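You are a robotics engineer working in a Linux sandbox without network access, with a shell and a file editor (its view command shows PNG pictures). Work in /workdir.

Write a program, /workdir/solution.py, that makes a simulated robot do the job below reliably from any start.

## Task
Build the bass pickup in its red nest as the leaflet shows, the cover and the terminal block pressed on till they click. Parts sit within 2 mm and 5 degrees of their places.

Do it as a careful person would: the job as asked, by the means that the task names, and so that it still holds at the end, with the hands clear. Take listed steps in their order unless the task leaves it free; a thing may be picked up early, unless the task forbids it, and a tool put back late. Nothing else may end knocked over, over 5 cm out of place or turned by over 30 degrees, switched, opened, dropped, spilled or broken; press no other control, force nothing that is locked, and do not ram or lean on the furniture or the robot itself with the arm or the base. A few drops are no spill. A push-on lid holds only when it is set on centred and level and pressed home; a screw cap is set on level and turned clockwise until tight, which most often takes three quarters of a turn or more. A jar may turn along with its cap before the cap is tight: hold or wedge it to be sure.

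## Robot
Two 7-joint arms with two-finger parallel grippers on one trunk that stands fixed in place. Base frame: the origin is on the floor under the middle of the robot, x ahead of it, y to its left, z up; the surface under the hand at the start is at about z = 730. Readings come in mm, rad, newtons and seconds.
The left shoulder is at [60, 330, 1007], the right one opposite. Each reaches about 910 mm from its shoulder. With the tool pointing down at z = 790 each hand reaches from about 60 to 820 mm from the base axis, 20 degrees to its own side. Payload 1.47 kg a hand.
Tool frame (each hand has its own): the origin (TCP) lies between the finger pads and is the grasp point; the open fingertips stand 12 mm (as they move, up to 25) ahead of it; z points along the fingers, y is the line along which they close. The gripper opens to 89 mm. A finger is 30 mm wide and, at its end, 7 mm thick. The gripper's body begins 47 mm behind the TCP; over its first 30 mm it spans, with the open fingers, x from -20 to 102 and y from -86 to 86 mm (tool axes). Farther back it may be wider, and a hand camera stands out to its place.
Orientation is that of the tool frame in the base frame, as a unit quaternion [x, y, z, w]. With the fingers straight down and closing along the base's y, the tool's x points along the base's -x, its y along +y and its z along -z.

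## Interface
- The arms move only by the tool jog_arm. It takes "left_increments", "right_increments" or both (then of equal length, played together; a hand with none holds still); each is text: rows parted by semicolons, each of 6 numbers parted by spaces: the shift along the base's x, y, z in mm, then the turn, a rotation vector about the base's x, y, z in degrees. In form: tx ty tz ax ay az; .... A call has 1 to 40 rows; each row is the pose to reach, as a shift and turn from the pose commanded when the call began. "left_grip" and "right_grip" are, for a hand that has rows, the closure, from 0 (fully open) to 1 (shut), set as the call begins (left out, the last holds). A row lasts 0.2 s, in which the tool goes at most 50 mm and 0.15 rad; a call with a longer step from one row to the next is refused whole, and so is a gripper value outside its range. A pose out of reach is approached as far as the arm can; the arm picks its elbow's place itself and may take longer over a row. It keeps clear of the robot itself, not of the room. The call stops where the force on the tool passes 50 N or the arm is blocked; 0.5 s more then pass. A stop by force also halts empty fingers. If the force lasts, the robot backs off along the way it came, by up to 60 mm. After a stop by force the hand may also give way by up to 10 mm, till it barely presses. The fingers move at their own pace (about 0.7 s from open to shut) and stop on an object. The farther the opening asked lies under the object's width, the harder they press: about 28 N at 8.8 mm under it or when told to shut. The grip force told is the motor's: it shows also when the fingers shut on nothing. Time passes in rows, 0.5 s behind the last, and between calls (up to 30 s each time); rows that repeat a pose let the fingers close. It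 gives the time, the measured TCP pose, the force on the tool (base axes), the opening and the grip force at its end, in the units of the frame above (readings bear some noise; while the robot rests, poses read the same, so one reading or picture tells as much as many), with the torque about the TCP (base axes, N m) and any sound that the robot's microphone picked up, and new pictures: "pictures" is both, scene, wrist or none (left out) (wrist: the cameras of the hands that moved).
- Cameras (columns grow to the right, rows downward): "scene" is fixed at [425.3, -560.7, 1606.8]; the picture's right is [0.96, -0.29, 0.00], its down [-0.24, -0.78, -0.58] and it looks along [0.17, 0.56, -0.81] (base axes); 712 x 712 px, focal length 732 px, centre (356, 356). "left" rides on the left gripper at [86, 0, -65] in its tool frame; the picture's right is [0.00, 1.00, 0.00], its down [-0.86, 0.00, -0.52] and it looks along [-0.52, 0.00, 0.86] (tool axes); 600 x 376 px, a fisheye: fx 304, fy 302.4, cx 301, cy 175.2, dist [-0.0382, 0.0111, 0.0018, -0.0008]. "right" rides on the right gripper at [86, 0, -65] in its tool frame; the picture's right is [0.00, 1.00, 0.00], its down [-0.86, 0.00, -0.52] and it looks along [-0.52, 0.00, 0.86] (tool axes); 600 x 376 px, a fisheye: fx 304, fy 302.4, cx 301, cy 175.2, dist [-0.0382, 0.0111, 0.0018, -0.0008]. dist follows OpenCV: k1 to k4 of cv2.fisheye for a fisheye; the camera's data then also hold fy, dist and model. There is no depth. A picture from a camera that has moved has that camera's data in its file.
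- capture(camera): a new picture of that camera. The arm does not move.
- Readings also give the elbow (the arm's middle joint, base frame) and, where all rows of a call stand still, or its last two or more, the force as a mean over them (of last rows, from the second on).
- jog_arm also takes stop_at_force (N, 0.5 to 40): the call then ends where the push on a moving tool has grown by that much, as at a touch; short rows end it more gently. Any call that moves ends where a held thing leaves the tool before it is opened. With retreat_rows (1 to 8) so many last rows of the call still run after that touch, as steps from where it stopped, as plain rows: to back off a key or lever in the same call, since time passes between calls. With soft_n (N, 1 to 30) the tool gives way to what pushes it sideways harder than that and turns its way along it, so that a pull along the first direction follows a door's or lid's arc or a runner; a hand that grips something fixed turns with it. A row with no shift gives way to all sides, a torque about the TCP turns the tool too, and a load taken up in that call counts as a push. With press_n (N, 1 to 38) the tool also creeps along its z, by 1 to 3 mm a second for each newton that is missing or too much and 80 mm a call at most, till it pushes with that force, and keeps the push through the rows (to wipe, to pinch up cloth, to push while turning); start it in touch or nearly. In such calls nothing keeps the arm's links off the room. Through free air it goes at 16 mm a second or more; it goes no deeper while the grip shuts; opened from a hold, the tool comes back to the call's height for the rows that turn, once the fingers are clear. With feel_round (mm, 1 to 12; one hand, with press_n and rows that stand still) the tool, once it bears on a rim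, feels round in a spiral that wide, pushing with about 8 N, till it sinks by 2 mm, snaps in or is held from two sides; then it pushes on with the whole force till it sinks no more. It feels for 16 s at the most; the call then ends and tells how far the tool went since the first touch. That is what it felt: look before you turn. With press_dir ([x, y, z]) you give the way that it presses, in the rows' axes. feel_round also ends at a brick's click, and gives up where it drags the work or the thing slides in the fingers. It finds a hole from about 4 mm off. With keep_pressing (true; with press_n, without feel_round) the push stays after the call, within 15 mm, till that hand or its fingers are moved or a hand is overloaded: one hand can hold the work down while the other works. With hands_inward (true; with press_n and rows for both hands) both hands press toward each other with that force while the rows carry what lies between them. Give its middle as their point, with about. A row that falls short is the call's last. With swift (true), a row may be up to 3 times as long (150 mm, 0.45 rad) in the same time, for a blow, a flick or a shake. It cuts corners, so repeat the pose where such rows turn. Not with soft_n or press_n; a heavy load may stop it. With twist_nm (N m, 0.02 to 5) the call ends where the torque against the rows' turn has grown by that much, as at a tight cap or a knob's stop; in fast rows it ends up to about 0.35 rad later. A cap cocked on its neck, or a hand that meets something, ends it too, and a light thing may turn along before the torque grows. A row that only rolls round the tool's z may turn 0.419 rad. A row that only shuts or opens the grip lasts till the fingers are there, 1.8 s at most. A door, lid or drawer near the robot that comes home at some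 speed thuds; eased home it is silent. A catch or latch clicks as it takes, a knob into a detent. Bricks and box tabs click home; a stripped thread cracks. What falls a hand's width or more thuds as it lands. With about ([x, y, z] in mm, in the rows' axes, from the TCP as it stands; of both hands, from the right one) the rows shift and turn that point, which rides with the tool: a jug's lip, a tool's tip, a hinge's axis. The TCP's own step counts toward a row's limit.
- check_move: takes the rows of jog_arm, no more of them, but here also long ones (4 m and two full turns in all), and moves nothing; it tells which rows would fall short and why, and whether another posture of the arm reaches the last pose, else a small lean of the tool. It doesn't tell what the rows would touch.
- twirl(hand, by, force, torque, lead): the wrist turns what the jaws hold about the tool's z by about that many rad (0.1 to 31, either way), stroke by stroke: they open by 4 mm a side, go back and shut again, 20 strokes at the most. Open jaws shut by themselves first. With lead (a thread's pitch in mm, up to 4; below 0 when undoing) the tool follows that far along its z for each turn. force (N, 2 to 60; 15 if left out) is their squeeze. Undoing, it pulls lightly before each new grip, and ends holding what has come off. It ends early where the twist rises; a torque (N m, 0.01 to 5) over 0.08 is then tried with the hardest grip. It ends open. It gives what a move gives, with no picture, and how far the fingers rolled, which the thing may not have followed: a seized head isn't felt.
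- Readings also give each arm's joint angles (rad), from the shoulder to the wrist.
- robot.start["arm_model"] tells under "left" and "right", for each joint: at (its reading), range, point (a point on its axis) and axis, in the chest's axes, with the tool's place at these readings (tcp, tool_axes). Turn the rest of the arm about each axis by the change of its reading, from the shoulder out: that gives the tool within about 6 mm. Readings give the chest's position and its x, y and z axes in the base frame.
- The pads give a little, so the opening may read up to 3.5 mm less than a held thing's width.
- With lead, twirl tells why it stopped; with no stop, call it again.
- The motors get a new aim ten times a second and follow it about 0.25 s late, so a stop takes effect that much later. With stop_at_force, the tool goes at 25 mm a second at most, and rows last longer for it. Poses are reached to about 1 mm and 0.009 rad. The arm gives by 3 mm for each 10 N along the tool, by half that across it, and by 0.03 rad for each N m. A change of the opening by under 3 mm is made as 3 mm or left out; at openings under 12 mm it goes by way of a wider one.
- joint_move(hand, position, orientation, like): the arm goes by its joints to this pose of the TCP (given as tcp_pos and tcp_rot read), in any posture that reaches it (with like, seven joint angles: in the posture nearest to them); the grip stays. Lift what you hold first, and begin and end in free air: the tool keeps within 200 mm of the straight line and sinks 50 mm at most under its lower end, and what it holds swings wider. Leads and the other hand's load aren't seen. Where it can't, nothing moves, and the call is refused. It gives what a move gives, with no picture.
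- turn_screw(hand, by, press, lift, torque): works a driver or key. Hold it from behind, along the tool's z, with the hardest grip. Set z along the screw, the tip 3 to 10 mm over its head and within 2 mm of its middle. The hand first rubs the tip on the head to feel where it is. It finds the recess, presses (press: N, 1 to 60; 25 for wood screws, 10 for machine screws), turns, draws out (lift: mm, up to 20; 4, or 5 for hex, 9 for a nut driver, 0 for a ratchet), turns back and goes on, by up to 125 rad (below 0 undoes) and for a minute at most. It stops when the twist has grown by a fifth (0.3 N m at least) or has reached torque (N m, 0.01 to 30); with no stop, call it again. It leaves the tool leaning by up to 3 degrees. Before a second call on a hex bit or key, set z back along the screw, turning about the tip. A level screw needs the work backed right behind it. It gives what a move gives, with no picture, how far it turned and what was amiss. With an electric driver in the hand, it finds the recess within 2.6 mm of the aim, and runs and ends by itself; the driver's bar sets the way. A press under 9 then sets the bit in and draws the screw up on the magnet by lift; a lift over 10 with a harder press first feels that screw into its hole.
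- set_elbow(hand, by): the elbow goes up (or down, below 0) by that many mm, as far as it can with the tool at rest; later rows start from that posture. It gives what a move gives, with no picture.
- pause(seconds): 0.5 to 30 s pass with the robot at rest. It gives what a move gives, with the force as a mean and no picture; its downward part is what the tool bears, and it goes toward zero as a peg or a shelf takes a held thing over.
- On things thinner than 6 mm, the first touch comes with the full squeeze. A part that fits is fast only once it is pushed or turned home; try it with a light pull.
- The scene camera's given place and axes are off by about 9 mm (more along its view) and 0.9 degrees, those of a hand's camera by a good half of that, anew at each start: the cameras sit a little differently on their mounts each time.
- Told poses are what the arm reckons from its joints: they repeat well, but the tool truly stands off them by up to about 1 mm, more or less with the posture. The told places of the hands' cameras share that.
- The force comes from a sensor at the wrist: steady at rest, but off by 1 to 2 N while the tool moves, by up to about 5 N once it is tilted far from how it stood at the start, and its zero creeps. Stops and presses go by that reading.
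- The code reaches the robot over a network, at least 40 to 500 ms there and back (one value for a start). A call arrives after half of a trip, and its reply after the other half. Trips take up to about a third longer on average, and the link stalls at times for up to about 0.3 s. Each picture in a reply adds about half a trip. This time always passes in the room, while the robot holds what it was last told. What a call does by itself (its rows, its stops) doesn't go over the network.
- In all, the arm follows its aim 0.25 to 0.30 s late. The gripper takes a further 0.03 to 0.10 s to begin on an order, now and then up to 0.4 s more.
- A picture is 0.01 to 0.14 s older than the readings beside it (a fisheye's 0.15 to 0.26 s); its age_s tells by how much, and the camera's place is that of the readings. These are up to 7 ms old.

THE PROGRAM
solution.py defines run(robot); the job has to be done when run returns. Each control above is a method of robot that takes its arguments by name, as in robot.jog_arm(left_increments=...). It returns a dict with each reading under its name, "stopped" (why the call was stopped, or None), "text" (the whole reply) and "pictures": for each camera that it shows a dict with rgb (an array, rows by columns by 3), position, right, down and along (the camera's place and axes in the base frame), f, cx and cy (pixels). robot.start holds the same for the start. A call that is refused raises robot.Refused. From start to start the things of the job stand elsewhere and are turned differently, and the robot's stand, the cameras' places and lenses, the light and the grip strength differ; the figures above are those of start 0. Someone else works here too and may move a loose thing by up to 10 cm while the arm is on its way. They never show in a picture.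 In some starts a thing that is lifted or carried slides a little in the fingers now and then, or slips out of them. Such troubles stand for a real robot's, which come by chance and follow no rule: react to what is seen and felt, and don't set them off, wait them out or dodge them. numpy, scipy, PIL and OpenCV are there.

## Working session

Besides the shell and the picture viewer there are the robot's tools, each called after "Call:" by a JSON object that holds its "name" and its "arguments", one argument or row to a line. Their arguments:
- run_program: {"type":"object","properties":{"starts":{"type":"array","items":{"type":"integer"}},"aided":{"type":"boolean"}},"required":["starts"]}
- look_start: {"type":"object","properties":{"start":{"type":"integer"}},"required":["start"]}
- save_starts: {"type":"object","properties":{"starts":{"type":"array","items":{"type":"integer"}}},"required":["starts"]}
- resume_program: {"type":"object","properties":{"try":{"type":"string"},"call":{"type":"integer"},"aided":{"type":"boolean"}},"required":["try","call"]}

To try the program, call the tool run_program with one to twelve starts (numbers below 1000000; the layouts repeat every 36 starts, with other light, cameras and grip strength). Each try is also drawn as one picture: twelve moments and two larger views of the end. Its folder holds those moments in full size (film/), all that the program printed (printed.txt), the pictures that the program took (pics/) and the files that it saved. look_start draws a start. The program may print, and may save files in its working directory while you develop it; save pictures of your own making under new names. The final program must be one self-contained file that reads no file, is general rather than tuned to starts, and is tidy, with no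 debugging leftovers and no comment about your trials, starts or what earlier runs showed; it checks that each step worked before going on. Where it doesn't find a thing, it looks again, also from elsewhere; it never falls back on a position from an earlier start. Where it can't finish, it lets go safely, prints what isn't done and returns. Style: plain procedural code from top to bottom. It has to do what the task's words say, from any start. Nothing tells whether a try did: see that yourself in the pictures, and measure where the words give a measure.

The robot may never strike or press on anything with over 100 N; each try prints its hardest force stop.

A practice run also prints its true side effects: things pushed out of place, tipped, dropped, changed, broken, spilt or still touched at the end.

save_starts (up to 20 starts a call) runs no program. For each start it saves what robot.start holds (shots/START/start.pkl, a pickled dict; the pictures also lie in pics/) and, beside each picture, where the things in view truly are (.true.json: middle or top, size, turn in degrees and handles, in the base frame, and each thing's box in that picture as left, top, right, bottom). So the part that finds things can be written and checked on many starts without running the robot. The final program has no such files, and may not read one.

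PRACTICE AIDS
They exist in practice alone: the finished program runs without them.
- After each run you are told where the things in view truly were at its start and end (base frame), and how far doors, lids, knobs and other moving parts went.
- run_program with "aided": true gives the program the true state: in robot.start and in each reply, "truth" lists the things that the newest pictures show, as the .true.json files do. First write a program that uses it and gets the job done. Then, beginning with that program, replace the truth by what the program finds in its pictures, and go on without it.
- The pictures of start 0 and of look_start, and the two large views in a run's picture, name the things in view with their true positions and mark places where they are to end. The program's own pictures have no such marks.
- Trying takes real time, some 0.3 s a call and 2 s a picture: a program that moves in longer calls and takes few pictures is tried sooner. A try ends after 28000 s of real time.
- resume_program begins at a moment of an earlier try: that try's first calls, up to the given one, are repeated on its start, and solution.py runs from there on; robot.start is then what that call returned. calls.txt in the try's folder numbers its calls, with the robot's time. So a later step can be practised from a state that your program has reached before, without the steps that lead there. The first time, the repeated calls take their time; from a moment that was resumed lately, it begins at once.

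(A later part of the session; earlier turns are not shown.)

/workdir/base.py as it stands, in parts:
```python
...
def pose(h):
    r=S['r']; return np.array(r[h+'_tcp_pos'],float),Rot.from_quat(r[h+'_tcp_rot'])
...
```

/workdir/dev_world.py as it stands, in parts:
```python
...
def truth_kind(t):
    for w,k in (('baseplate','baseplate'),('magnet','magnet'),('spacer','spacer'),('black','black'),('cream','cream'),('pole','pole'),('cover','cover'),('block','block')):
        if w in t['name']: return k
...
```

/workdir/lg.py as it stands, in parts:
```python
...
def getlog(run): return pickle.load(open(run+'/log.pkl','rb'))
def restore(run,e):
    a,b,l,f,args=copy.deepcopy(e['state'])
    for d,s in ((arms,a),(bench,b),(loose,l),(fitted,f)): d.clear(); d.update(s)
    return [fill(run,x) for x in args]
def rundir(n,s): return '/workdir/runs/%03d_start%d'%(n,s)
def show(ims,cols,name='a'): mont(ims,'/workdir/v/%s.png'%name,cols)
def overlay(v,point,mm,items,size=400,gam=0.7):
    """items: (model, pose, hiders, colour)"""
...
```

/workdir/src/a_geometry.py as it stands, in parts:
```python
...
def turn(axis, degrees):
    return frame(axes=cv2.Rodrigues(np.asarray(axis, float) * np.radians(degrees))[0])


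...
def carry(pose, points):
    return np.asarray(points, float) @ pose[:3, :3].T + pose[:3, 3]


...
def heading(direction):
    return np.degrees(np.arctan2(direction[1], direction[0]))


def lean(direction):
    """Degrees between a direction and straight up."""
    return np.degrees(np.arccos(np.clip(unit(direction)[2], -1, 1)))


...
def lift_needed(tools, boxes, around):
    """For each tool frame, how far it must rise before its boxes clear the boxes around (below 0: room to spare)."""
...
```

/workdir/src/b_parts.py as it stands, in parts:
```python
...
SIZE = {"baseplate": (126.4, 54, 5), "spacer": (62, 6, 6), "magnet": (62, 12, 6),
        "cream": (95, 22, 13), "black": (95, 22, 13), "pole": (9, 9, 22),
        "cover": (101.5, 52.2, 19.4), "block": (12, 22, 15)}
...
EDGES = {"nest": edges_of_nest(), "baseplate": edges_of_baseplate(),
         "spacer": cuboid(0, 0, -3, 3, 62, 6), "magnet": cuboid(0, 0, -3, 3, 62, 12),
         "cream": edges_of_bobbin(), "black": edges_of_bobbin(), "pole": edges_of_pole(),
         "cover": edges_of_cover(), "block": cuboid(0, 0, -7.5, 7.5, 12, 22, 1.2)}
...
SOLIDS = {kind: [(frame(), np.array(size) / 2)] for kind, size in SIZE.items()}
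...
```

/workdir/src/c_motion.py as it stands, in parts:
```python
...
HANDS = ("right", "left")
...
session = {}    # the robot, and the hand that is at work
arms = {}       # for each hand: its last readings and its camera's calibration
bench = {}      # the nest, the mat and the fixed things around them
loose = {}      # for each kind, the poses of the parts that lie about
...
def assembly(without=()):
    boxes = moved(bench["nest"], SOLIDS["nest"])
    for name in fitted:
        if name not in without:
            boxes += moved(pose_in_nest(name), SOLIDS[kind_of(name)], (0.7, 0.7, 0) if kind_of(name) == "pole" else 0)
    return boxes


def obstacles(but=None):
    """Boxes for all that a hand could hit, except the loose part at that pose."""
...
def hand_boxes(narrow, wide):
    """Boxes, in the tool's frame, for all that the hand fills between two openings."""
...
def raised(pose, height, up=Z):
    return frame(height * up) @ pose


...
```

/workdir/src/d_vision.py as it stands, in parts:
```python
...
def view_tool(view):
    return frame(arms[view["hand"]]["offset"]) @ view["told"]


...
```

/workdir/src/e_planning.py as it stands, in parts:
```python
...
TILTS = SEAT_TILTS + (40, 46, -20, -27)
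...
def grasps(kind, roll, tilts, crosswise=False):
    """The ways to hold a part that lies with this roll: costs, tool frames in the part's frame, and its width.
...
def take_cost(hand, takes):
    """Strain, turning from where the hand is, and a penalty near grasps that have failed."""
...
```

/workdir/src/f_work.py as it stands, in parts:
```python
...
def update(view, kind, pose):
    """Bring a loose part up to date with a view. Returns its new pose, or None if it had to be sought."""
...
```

View /workdir/v/a.png

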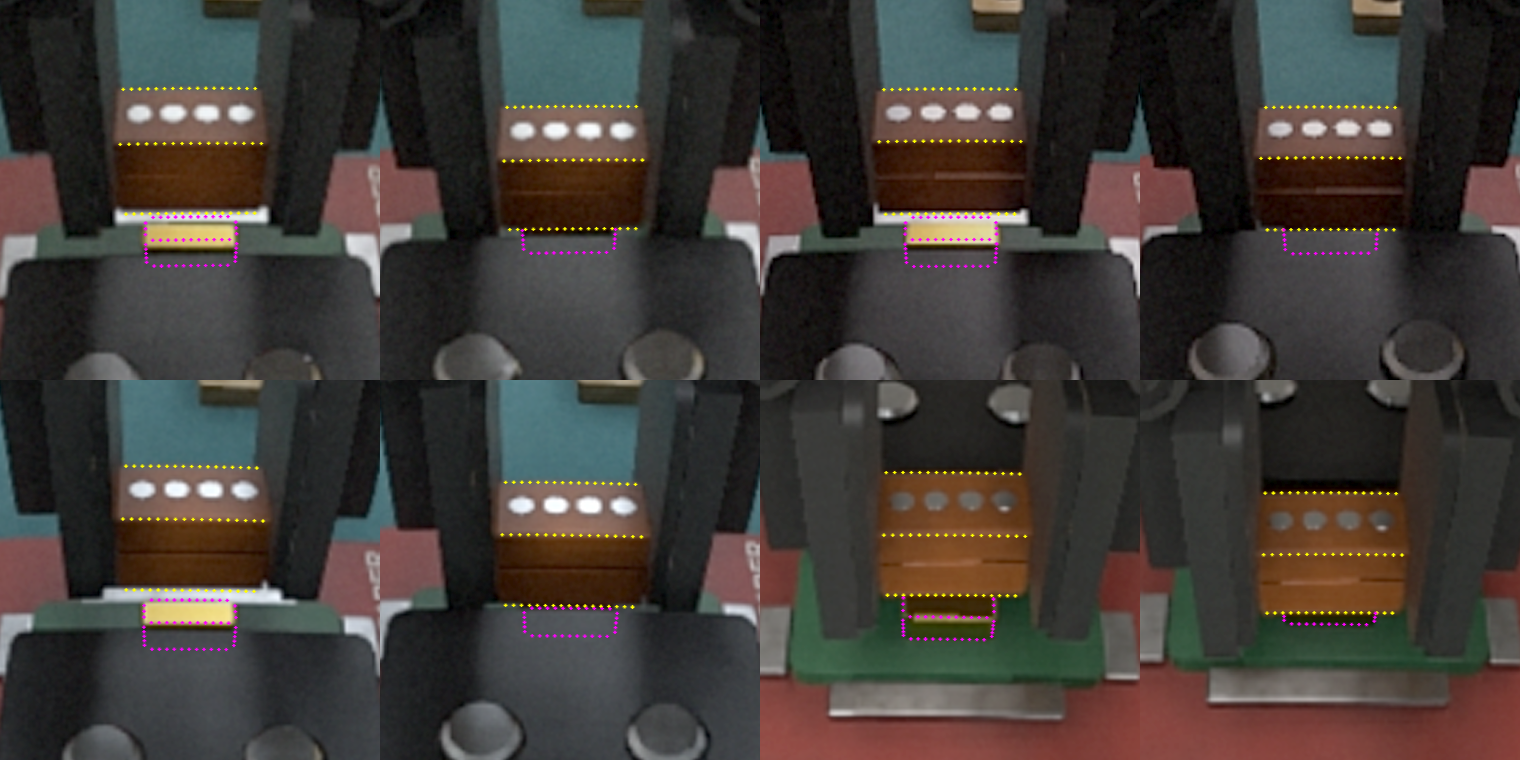

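```bash
cd /workdir && cat > t17.py <<'EOF'
exec(open('/workdir/lg.py').read())
for s in (154,160,156,153,157,159,161):
    run=rundir(16,s); L=getlog(run)
    E=[i for i,e in enumerate(L) if e['fn']=='sight_seat' and e['state'][4][1]=='block' and L[i-1]['fn']=='sight_held'][:6]
    for i in E:
        h=L[i-1]; a,b,l,f,(v,k,held)=h['state']; arms.update(a); P=view_tool(v)@h['result'][0]; seat=L[i]['result']
        T={truth_kind(t):t for t in v['truth']}
        tb=T['block']; tc=T.get('cover')
        print(s,v['id'],v['hand'][0],'held',h['result'][0][:3,3],'est',P[:3,3],'true',tb['centre'],tb['yaw'],tb['tilt'],'seat',seat[:3,3],'cover',tc['centre'])
EOF
python3 t17.py | cut -c1-200
```

```text
154 271 r held [-0.74 -0.   22.47] est [652.94 -83.97 791.32] true [653.0, -82.0, 792.0] -90.0 0 seat [652.7  -83.32 774.28] cover [653.0, -16.0, 777.0]
154 272 r held [-1.16 -0.   22.91] est [652.19 -83.8  784.19] true [652.0, -82.0, 785.0] -90.0 0 seat [652.75 -83.29 774.58] cover [653.0, -16.0, 777.0]
154 277 r held [-1.79 -0.   23.09] est [649.19 -93.64 786.86] true [649.0, -91.0, 788.0] -89.0 2 seat [652.01 -83.47 773.97] cover [653.0, -17.0, 777.0]
154 278 r held [-1.99 -0.01 23.32] est [652.32 -84.3  783.56] true [652.0, -82.0, 785.0] -89.0 0 seat [652.81 -83.06 774.37] cover [653.0, -16.0, 777.0]
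154 296 r held [ 1.22  0.   21.74] est [652.8  -81.45 792.37] true [653.0, -82.0, 792.0] -90.0 0 seat [652.18 -82.79 774.01] cover [653.0, -16.0, 777.0]
154 297 r held [ 0.76 -0.   21.94] est [652.43 -83.1  783.96] true [652.0, -84.0, 784.0] -90.0 5 seat [652.38 -82.82 774.33] cover [653.0, -16.0, 777.0]
160 274 r held [-1.01 -0.   22.32] est [ 703.05 -184.11  790.67] true [703.0, -182.0, 792.0] 90.0 0 seat [ 702.87 -183.54  774.18] cover [703.0, -117.0, 777.0]
160 275 r held [-0.62 -0.   22.26] est [ 702.68 -183.81  783.92] true [703.0, -182.0, 785.0] 90.0 0 seat [ 702.76 -183.68  774.44] cover [703.0, -117.0, 777.0]
160 280 r held [-1.21 -0.   22.64] est [ 701.52 -185.26  786.46] true [702.0, -183.0, 788.0] 89.0 5 seat [ 702.27 -184.48  774.12] cover [702.0, -117.0, 777.0]
160 281 r held [-1.56 -0.01 22.9 ] est [ 702.73 -185.5   783.55] true [703.0, -182.0, 785.0] 91.0 0 seat [ 702.29 -184.41  774.19] cover [702.0, -117.0, 777.0]
160 299 r held [-0.87  0.   21.89] est [ 703.34 -184.05  791.28] true [704.0, -182.0, 792.0] 90.0 0 seat [ 702.39 -182.87  773.92] cover [703.0, -116.0, 777.0]
160 300 r held [-1.25 -0.   22.17] est [ 702.58 -184.38  783.87] true [703.0, -182.0, 785.0] 90.0 0 seat [ 702.68 -183.66  774.15] cover [703.0, -116.0, 777.0]
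156 271 r held [ 4.63  0.   21.82] est [ 652.97 -131.94  791.56] true [653.0, -132.0, 792.0] -90.0 1 seat [ 652.87 -131.32  774.69] cover [653.0, -66.0, 777.0]
156 272 r held [ 6.1   0.   20.81] est [ 652.41 -129.75  785.36] true [653.0, -131.0, 785.0] -89.0 1 seat [ 652.76 -131.25  774.54] cover [653.0, -66.0, 777.0]
156 273 r held [ 6.24  0.   20.38] est [ 652.7  -131.81  785.38] true [653.0, -133.0, 785.0] -89.0 6 seat [ 652.73 -131.64  774.7 ] cover [653.0, -66.0, 777.0]
156 278 r held [ 5.81  0.   20.53] est [ 649.79 -154.52  787.12] true [650.0, -155.0, 787.0] -88.0 2 seat [ 653.08 -130.97  774.79] cover [653.0, -66.0, 777.0]
156 279 r held [ 5.58 -0.   20.74] est [ 653.28 -131.66  784.62] true [654.0, -132.0, 785.0] -88.0 4 seat [ 652.74 -131.38  774.72] cover [653.0, -66.0, 777.0]
153 277 r held [ 1.32 -0.01 22.86] est [ 703.12 -133.81  790.19] true [703.0, -132.0, 793.0] -89.0 1 seat [ 702.95 -131.24  774.25] cover [703.0, -66.0, 777.0]
153 278 r held [ 1.13 -0.02 23.1 ] est [ 703.07 -131.6   784.45] true [703.0, -129.0, 787.0] -89.0 1 seat [ 702.58 -131.31  773.28] cover [703.0, -66.0, 777.0]
157 300 r held [ 3.53  0.   22.13] est [ 702.81 -180.46  791.12] true [703.0, -180.0, 792.0] -90.0 0 seat [ 703.23 -180.78  773.61] cover [703.0, -116.0, 777.0]
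157 301 r held [ 3.26  0.   22.4 ] est [ 703.22 -181.6   783.54] true [703.0, -181.0, 785.0] -90.0 4 seat [ 703.49 -180.79  773.72] cover [703.0, -116.0, 777.0]
159 268 l held [-5.52 -0.01 23.92] est [702.98  20.41 791.08] true [703.0, 19.0, 793.0] 91.0 1 seat [702.82  19.23 774.31] cover [703.0, 83.0, 777.0]
159 269 l held [-5.95 -0.   24.32] est [702.68  19.31 783.58] true [702.0, 18.0, 786.0] 91.0 2 seat [702.98  19.53 774.56] cover [703.0, 83.0, 777.0]
161 283 l held [-3.94 -0.03 23.74] est [702.27  19.51 790.17] true [703.0, 19.0, 791.0] 90.0 1 seat [702.62  19.74 773.67] cover [703.0, 83.0, 777.0]
161 284 l held [-4.21 -0.06 24.01] est [702.22  19.94 783.32] true [702.0, 19.0, 785.0] 90.0 4 seat [702.86  19.66 773.82] cover [703.0, 83.0, 777.0]
```

```bash
cd /workdir && cat > t18.py <<'EOF'
# in-hand sightings against the truth
exec(open('/workdir/lg.py').read())
import sys
def held_cases(runs):
    for run in runs:
        L=getlog(run); rows=[]; first=False
        for i,e in enumerate(L):
            if e['fn']=='take': first=True; tk=e['result']
            if e['fn']!='sight_held': continue
            a,b,l,f,(v,k,held)=e['state'][0],e['state'][1],e['state'][2],e['state'][3],e['state'][4][:3]; arms.update(a); W=view_tool(v); P=W@e['result'][0]
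            c=[t for t in v['truth'] or [] if truth_kind(t)==k]
            if not c: continue
            off=np.array([0,0,{'baseplate':7.5,'block':.5}.get(k,0)])
            t=min(c,key=lambda t:np.linalg.norm(np.array(t['centre'])-P[:3,3])); true=np.array(t['centre'])-P[:3,:3]@off
            rows.append(dict(run=run,i=i,e=e,k=k,hand=v['hand'],W=W,true=true,est=P[:3,3],prior=(W@tk)[:3,3],first=first,t=t,id=v['id'],tk=tk,P=P)); first=False
        for h in HANDS:
            R=[r for r in rows if r['hand']==h]
            if R:
                m=np.median([r['est']-r['true'] for r in R],0)
                for r in R: r['true']=r['true']+m
        yield from rows
if __name__=='__main__':
    R=list(held_cases(sorted(glob.glob('/workdir/runs/01[36]_*'))))
    for k in SIZE:
        Q=[r for r in R if r['k']==k]
        for tag,key in (('est','est'),('prior','prior')):
            E=np.array([r['W'][:3,:3].T@(r[key]-r['true']) for r in Q])
            print('%9s %5s n%d mean'%(k,tag,len(Q)),E.mean(0),'sd',E.std(0),'max',np.abs(E).max(0))
    for r in R:
        pe=r['W'][:3,:3].T@(r['prior']-r['true']); ee=r['W'][:3,:3].T@(r['est']-r['true'])
        if max(np.abs(pe).max(),np.abs(ee).max())>2.2 and (r['first'] or np.abs(ee).max()>2.2) and 'start151' not in r['run']: print(r['run'][-12:],r['k'],r['id'],'prior',pe,'est',ee,'tilt true',r['t']['tilt'],'est %.0f'%lean(r['P'][:3,2]))
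EOF
python3 t18.py
```

```text
baseplate   est n29 mean [-1.96 -0.03 -0.31] sd [6.71 0.31 0.55] max [26.61  0.61  1.95]
baseplate prior n29 mean [-1.9  -0.01 -0.15] sd [6.84 0.32 0.88] max [27.17  0.61  2.58]
   spacer   est n146 mean [-0.37 -0.06  0.29] sd [0.83 0.36 0.97] max [3.7  1.04 5.27]
   spacer prior n146 mean [ 0.57 -0.04  0.14] sd [0.79 0.36 0.67] max [2.46 1.12 3.33]
   magnet   est n23 mean [-1.08 -0.04  0.74] sd [1.12 0.34 0.5 ] max [3.46 0.75 1.77]
   magnet prior n23 mean [-0.12 -0.    0.41] sd [0.32 0.34 0.46] max [0.71 0.7  1.53]
    cream   est n28 mean [ 0.31 -0.17 -0.17] sd [0.47 0.34 0.48] max [1.67 0.84 1.29]
    cream prior n28 mean [ 0.23 -0.15 -0.2 ] sd [0.98 0.41 0.62] max [2.88 1.04 2.41]
    black   est n21 mean [ 0.5   0.28 -0.34] sd [0.65 0.43 0.81] max [1.78 1.09 1.54]
    black prior n21 mean [ 0.71  0.25 -0.01] sd [0.9  0.33 1.24] max [2.83 0.91 2.09]
     pole   est n146 mean [-0.02 -0.1  -0.17] sd [0.7  0.37 0.64] max [4.16 1.28 3.28]
     pole prior n146 mean [ 0.54 -0.08 -0.21] sd [0.62 0.36 0.63] max [1.97 1.06 3.21]
    cover   est n15 mean [-0.39  0.04  0.52] sd [0.34 0.29 0.23] max [1.02 0.57 0.85]
    cover prior n15 mean [0.47 0.04 0.27] sd [0.41 0.3  1.28] max [1.19 0.56 3.16]
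    block   est n84 mean [-0.3  -0.02  0.22] sd [1.   0.34 0.89] max [2.18 1.01 2.59]
    block prior n84 mean [ 0.6  -0.02  0.05] sd [0.68 0.34 0.48] max [2.08 1.01 1.57]
016_start153 magnet 80 prior [-0.4   0.02 -0.16] est [-2.42  0.01  1.24] tilt true 0 est 0
016_start153 cream 93 prior [-2.88  1.04 -2.41] est [-0.06  0.39 -1.29] tilt true 1 est 1
016_start153 pole 135 prior [ 0.75 -0.29 -0.92] est [-4.16 -0.29  2.54] tilt true 1 est 12
016_start153 pole 136 prior [ 0.65 -0.49 -0.21] est [-3.6  -0.42  3.28] tilt true 7 est 0
016_start154 spacer 50 prior [ 0.09 -0.19  1.68] est [ 0.32 -0.27  4.96] tilt true 1 est 1
016_start154 spacer 51 prior [ 0.14 -0.34  1.5 ] est [-3.04 -0.47  5.02] tilt true 1 est 1
016_start154 spacer 52 prior [-0.37  0.4   1.64] est [-3.7   0.27  5.27] tilt true 1 est 1
016_start154 block 386 prior [ 1.76 -0.17  0.55] est [-1.33 -0.15  2.59] tilt true 3 est 0
016_start155 spacer 50 prior [-0.92 -0.31  3.33] est [-2.53 -0.38  3.23] tilt true 1 est 0
016_start155 spacer 51 prior [-0.88 -0.19  2.87] est [-2.74 -0.3   2.88] tilt true 1 est 1
016_start156 black 106 prior [ 2.83 -0.02 -1.5 ] est [ 1.78 -0.12 -1.39] tilt true 2 est 1
016_start157 magnet 89 prior [ 0.15 -0.23  0.2 ] est [-2.88 -0.27  0.7 ] tilt true 0 est 0
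016_start157 magnet 90 prior [ 0.07 -0.63  0.31] est [-3.03 -0.68  0.89] tilt true 1 est 0
016_start159 spacer 50 prior [-0.5   0.2   1.98] est [-1.64  0.21  2.2 ] tilt true 2 est 1
016_start159 pole 131 prior [ 1.97 -0.06 -2.76] est [3.62 0.09 0.89] tilt true 2 est 0
016_start159 pole 161 prior [ 1.25  0.03 -2.66] est [ 0.73  0.02 -2.88] tilt true 1 est 0
016_start159 pole 162 prior [ 1.59  0.13 -2.56] est [ 1.04  0.07 -2.77] tilt true 1 est 0
016_start159 block 256 prior [1.32 0.16 0.43] est [-1.84  0.15  2.59] tilt true 12 est 12
016_start160 spacer 37 prior [-0.76 -0.06 -0.09] est [-2.24 -0.04 -0.27] tilt true 4 est 5
016_start160 spacer 51 prior [-0.82 -0.7   1.28] est [-2.44 -0.67  1.4 ] tilt true 4 est 0
016_start160 spacer 66 prior [ 0.92 -0.18 -0.59] est [ 1.1  -0.08 -2.35] tilt true 7 est 5
016_start160 magnet 82 prior [-0.27 -0.53  0.15] est [-3.46 -0.54  0.49] tilt true 0 est 0
016_start160 magnet 83 prior [-0.24 -0.27  0.23] est [-3.46 -0.27  0.63] tilt true 0 est 0
016_start161 cover 237 prior [-0.18 -0.24 -2.71] est [-0.58 -0.27  0.44] tilt true 1 est 0
016_start161 block 256 prior [-2.08  0.04 -1.57] est [-2.18  0.08  2.33] tilt true 87 est 90
```

```bash
cd /workdir && cat > t19.py <<'EOF'
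exec(open('/workdir/t18.py').read().split("if __name__")[0])
want={(157,89),(154,50),(153,135),(155,50),(159,161),(160,37)}
ims=[]
for r in held_cases([rundir(16,s) for s in {w[0] for w in want}]):
    if (int(r['run'][-3:]),r['id']) in want:
        v,k,held=restore(r['run'],r['e']); T=r['W']@r['tk']; T[:3,3]=r['true']
        mm=22 if k=='pole' else 42
        ims.append(overlay(v,r['true'],mm,[(EDGES[k],r['P'],[],(0,255,255))],480)); print(r['run'],k)
show(ims,3)
for s in (152,153,154,155,156,157,159,160,161,162):
    print(s,[ (round(e['state'][4][2][2,3],1),round(e['result'][2,3],1)) for e in getlog(rundir(16,s)) if e['fn']=='examine' and e['state'][4][1] in('spacer','magnet') and e['result'] is not None])
EOF
python3 t19.py | sed 's/np.float64//g'
```

```text
/workdir/runs/016_start160 spacer
/workdir/runs/016_start153 pole
/workdir/runs/016_start154 spacer
/workdir/runs/016_start155 spacer
/workdir/runs/016_start157 magnet
/workdir/runs/016_start159 pole
152 []
153 [((750.3), (750.1)), ((742.4), (742.2)), ((749.9), (749.9)), ((750.3), (749.5))]
154 [((751.2), (751.2)), ((750.4), (750.4)), ((751.2), (751.0))]
155 [((750.5), (750.2)), ((748.0), (747.5)), ((750.3), (750.0))]
156 [((751.4), (750.7)), ((750.8), (750.4)), ((750.3), (749.9))]
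157 [((751.3), (750.9)), ((742.5), (741.9)), ((751.2), (750.2)), ((749.8), (749.4))]
159 [((750.4), (750.5)), ((749.9), (749.5)), ((750.3), (749.8))]
160 [((751.2), (750.5)), ((742.6), (741.9)), ((751.7), (751.1)), ((750.2), (750.1))]
161 [((751.0), (750.2)), ((747.8), (747.8)), ((750.7), (749.9)), ((750.6), (750.1))]
162 [((751.0), (750.2)), ((750.5), (750.2)), ((750.0), (749.9))]
```

View /workdir/v/a.png

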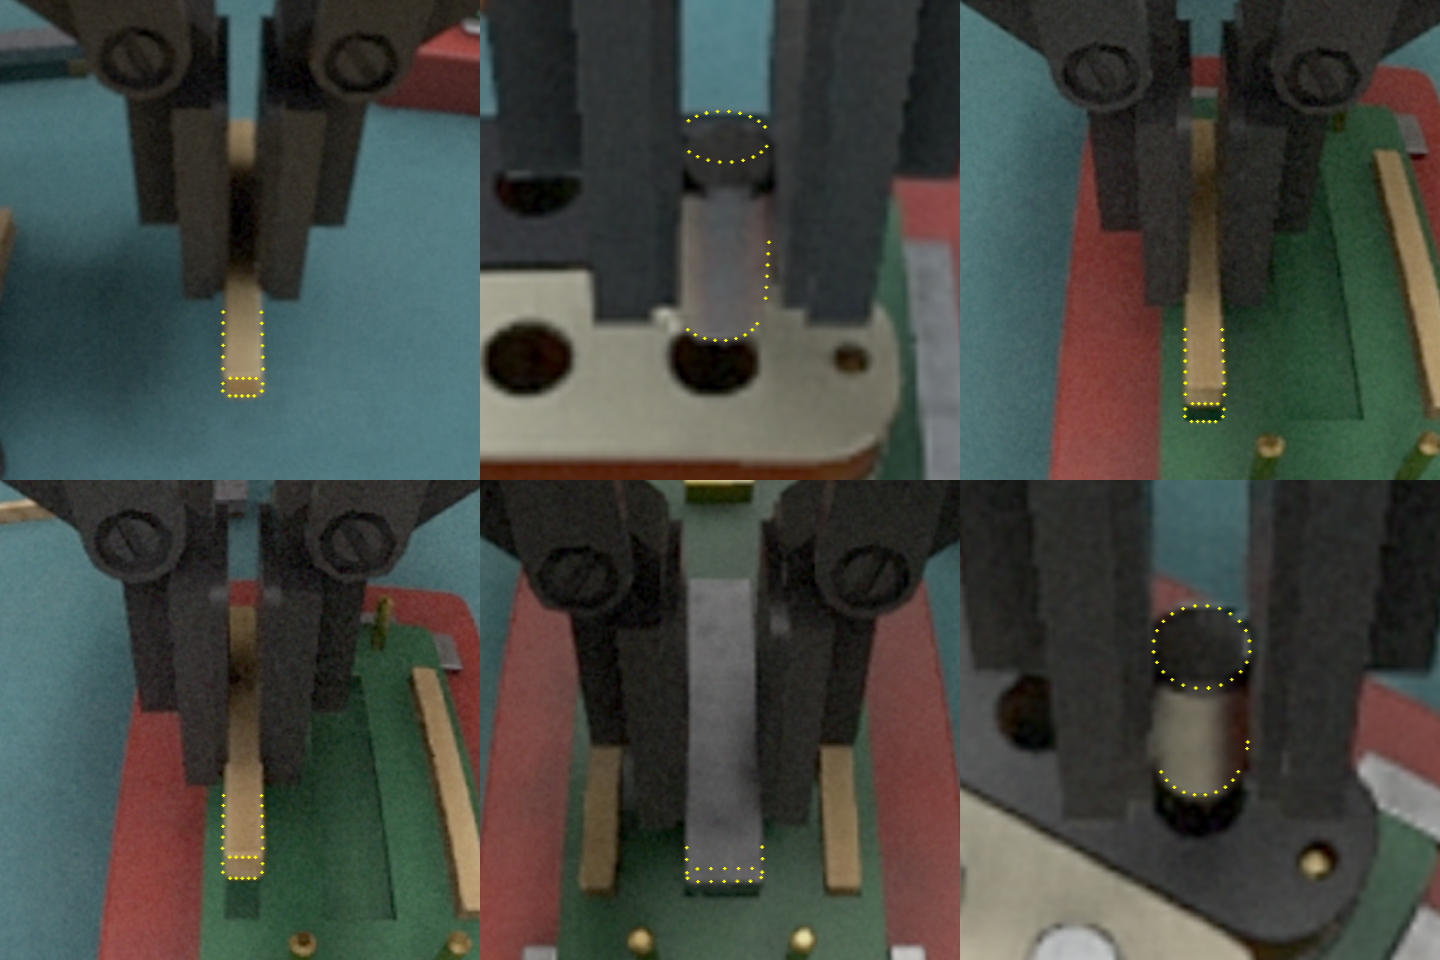

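```bash
cd /workdir && cat > t20.py <<'EOF'
exec(open('/workdir/t18.py').read().split("if __name__")[0])
# examine against truth, and the true movement of the part in the hand (no vision)
for run in sorted(glob.glob('/workdir/runs/016_*'))+[rundir(13,149),rundir(13,150)]:
    L=getlog(run); out=[]; ex={}
    for i,e in enumerate(L):
        if e['fn']=='examine' and e['result'] is not None:
            a,b,l,f,(v,k,g)=e['state']; c=[t for t in v['truth'] if truth_kind(t)==k]
            if not c: continue
            t=min(c,key=lambda t:np.linalg.norm(np.array(t['centre'])-e['result'][:3,3])); last=(k,np.array(t['centre'],float),e['result'],v['hand'],t)
        if e['fn']=='take' and e['result'] is not None: tk=e; first=True; src=last
        if e['fn']=='sight_held' and first:
            first=False
            a,b,l,f,(v,k,held)=e['state']; arms.update(a); W=view_tool(v); P=W@tk['result']
            c=[t for t in v['truth'] if truth_kind(t)==k]
            if not c or k=='baseplate': continue
            t=min(c,key=lambda t:np.linalg.norm(np.array(t['centre'])-P[:3,3]))
            d0=src[2][:3,3]-src[1]; d1=P[:3,3]-t['centre']; slide=W[:3,:3].T@(d0-d1)
            out.append('%s%s[%.0f,%.0f,%+.0f]'%(k[:2],v['hand'][0],slide[0],slide[2],t['tilt']-lean(P[:3,2])))
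    print(run[-3:],' '.join(out).replace('-0,','0,').replace('-0]','0]').replace('+0','0').replace('[0,0,0]','.'))
EOF
python3 t20.py; grep -n "examine pole\|take pole" runs/016_start159/log.txt | head -8 | cut -c1-150
```

```text
152 
153 spl[1,-1,+1] spr[0,0,+1] spl[0,-1,+3] mal[0,-1,0] crl[3,2,+1] crr[0,0,+1] bll[1,0,+2] por[-1,0,+1] por[0,0,+1] por. por[0,0,+1] por[1,0,+3] por[-1,0,+3] por. por[1,0,+2] cor. blr[1,0,+1] blr[-1,-2,+1]
154 spl[0,0,+2] spl[0,-1,+1] mal[0,0,+1] crl[-1,0,+1] blr[1,-1,+3] blr[0,0,+4] por[-2,0,0] pol[-1,-1,+2] por[0,-1,+2] por[1,0,0] por[-1,0,+1] por[-1,1,+1] por[0,0,+2] por[0,0,+1] cor[-1,1,+1] blr[0,0,-1] blr. blr[1,-1,0] blr[0,-1,0] blr[1,0,0] blr[-1,0,0] blr[1,0,+1]
155 spl[-1,-1,+6] spl[-1,0,+1] mal. crl[0,0,+1] bll[-1,0,+1]
156 spl[0,-1,+9] spl[0,0,+3] mal[0,0,+1] crr[1,-1,0] bll[-1,0,+2] por[0,0,+2] por[-1,0,+1] por[0,0,+1] por. por. por[0,-1,+2] por[0,0,+1] por[1,0,+1] cor[0,-1,+1] blr[1,0,0] bll[-1,1,0] blr[0,-1,+1]
157 spl[-1,-1,+3] spr[0,-1,+1] spl[0,-1,+4] mar. crl[1,0,+2] crr[0,0,+1] bll[-1,-1,+3] por[0,0,+1] por[-1,0,+2] por[1,0,+1] por[-1,0,0] por[0,0,+1] por[-1,-1,+1] por[0,-1,+2] por[-1,0,+1] cor[0,-1,0] blr. bll[-1,-1,0] blr[1,0,0]
159 spl[2,-1,+2] spl[0,0,+2] mal[0,-1,0] crl[0,-1,+1] bll[0,0,+2] pol[-1,0,+1] pol[1,0,+1] por[0,-1,+2] pol[0,0,+2] por[1,-1,+1] pol[-2,0,+1] pol[0,0,+2] pol[-1,0,0] col[0,0,+1] bll. bll[-1,0,0] bll[0,-2,+1]
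160 spl[0,0,+4] spr[0,-1,+3] spl[0,0,+7] mar. crl[1,-1,+2] crr[0,0,+1] blr[0,-1,+1] por[0,1,+1] por[-1,0,+1] por[-3,-1,+3] por[0,0,+2] por. por[-1,-1,+2] por[-2,0,+1] por[-1,0,+1] cor. blr[1,0,0] blr[0,-1,0] blr[0,-1,0] blr[0,-1,0] blr[1,-1,+1] blr[-1,0,+1] blr.
161 spl[1,1,+7] spl[0,0,+3] mal. crl[2,1,+1] crl[-1,-1,+1] bll[-1,0,+8] pol[-1,-1,+2] por[1,0,+1] pol[0,0,+3] pol[-1,0,+1] por[0,0,+1] por[0,0,+1] por[0,0,+1] por[1,0,+1] col[0,3,+1] bll[0,1,-3] blr[-1,0,0] bll[0,0,+1]
162 spl[2,0,+5] spl[0,0,+2] mal. crl[1,0,0] crl[0,-1,+1]
149 spl[0,0,+5] spl[0,-1,+7] mal[0,0,+1] crr[0,0,+1] crl[0,0,+1] bll[-1,-1,+1] pol[0,0,+3] pol[0,0,+1] pol[0,0,+1] por[0,0,+1] por[-1,0,+3] por. por[0,0,+2] por[0,0,+1]
150 spl[0,-1,+180] spl[0,0,+6] mal[-1,0,0] crr. bll[-2,0,+1] pol[-1,0,+1] pol[0,-1,+1] por. por[1,-1,+1] por[0,0,+3] por[0,0,+1] por[0,-1,+2] por[0,0,+2]
81: 257.4 c98 examine pole #98 [599.43 -99.57 750.77] d[-0.07 -1.07 -0.01] lean 0
83: 264.5 c103 take pole left tilt -0 cost 2.0 drop 3.7 open 19 seat True w 9.4 
93: 281.3 c111 examine pole #111 [590.79  12.57 750.78] d[-1.21  0.07 -0.  ] lean 0
95: 288.4 c116 take pole left tilt -0 cost 2.4 drop 3.7 open 19 seat True w 9.8 
105: 310.6 c125 examine pole #125 [ 743.51 -285.52  750.79] d[0.01 0.48 0.  ] lean 0
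107: 317.9 c130 take pole right tilt 14 cost 4.7 drop 7.5 open 19 seat True w 9.4 
120: 345.4 c141 examine pole #141 [608.6   56.11 750.79] d[0.1  0.11 0.01] lean 0
122: 352.7 c146 take pole left tilt 7 cost 2.8 drop 3.7 open 19 seat True w 9.8 
```

```bash
cd /workdir && cat > t21.py <<'EOF'
exec(open('/workdir/lg.py').read())
run=rundir(16,162); L=getlog(run)
M=[e for e in L if e['fn']=='map_parts'][0]
e=[e for e in L if e['fn']=='plan' and e['result'] is None][1]; name,pose=restore(run,e); bench['bare']=M['bare'].astype(np.float32)
session.update(failed=[],hand=e['hand']); kind='black'; pose=loose['black'][0]
print(pose[:3,3],heading(pose[:3,0]),'leaflet foot',carry(bench['leaflet'][0][0],[-60,0,-170]),bench['leaflet'][0][1],[ (c[:3,3],h) for c,h in bench['racks']])
rest=obstacles(but=pose)
for skew in (-45,-30,30,45,52):
    sq=pose@turn(Z,skew); costs,holds,w=grasps(kind,0,TILTS); takes=sq@holds
    wide=min(w/np.cos(np.radians(skew))+36*abs(np.tan(np.radians(skew)))+10,89)
    for h in HANDS:
        st=np.isfinite(take_cost(h,takes))
        print(skew,h,'turnable',lift_needed(raised(sq,2)[None],SOLIDS[kind],rest)[0].round(1),'reach',st.sum(),'leaf ok',(st&(lift_needed(takes,hand_boxes(w,wide),bench['leaflet'])<-.4)).sum(),'nest ok',(st&(lift_needed(takes,hand_boxes(w,wide),assembly())<-.4)).sum(),'all',(st&(lift_needed(takes,hand_boxes(w,wide),rest[2:])<-.4)).sum())
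EOF
python3 t21.py | cut -c1-400; ls runs/016_start162/film | head -20
```

```text
[806.25 105.63 744.2 ] 76.94452517097368 leaflet foot [858.    24.   739.87] [ 60. 216. 170.] [(array([ 687.  , -213.  ,  743.87]), array([79., 13.,  4.])), (array([ 743.  , -213.  ,  743.87]), array([79., 13.,  4.])), (array([589.  , 203.  , 743.87]), array([ 7., 19.,  4.])), (array([590.  , 273.  , 743.87]), array([ 7., 20.,  4.]))]
-45 right turnable 3.5 reach 24 leaf ok 24 nest ok 20 all 20
-45 left turnable 3.5 reach 99 leaf ok 99 nest ok 69 all 69
-30 right turnable 3.3 reach 18 leaf ok 18 nest ok 12 all 12
-30 left turnable 3.3 reach 33 leaf ok 33 nest ok 26 all 26
30 right turnable 1.2 reach 0 leaf ok 0 nest ok 0 all 0
30 left turnable 1.2 reach 81 leaf ok 81 nest ok 79 all 79
45 right turnable 2.0 reach 0 leaf ok 0 nest ok 0 all 0
45 left turnable 2.0 reach 115 leaf ok 115 nest ok 63 all 63
52 right turnable 2.3 reach 0 leaf ok 0 nest ok 0 all 0
52 left turnable 2.3 reach 83 leaf ok 80 nest ok 10 all 7
00_0s.png
01_22s.png
02_43s.png
03_58s.png
04_96s.png
05_117s.png
06_144s.png
07_185s.png
08_219s.png
09_244s.png
10_296s.png
11_315s.png
```

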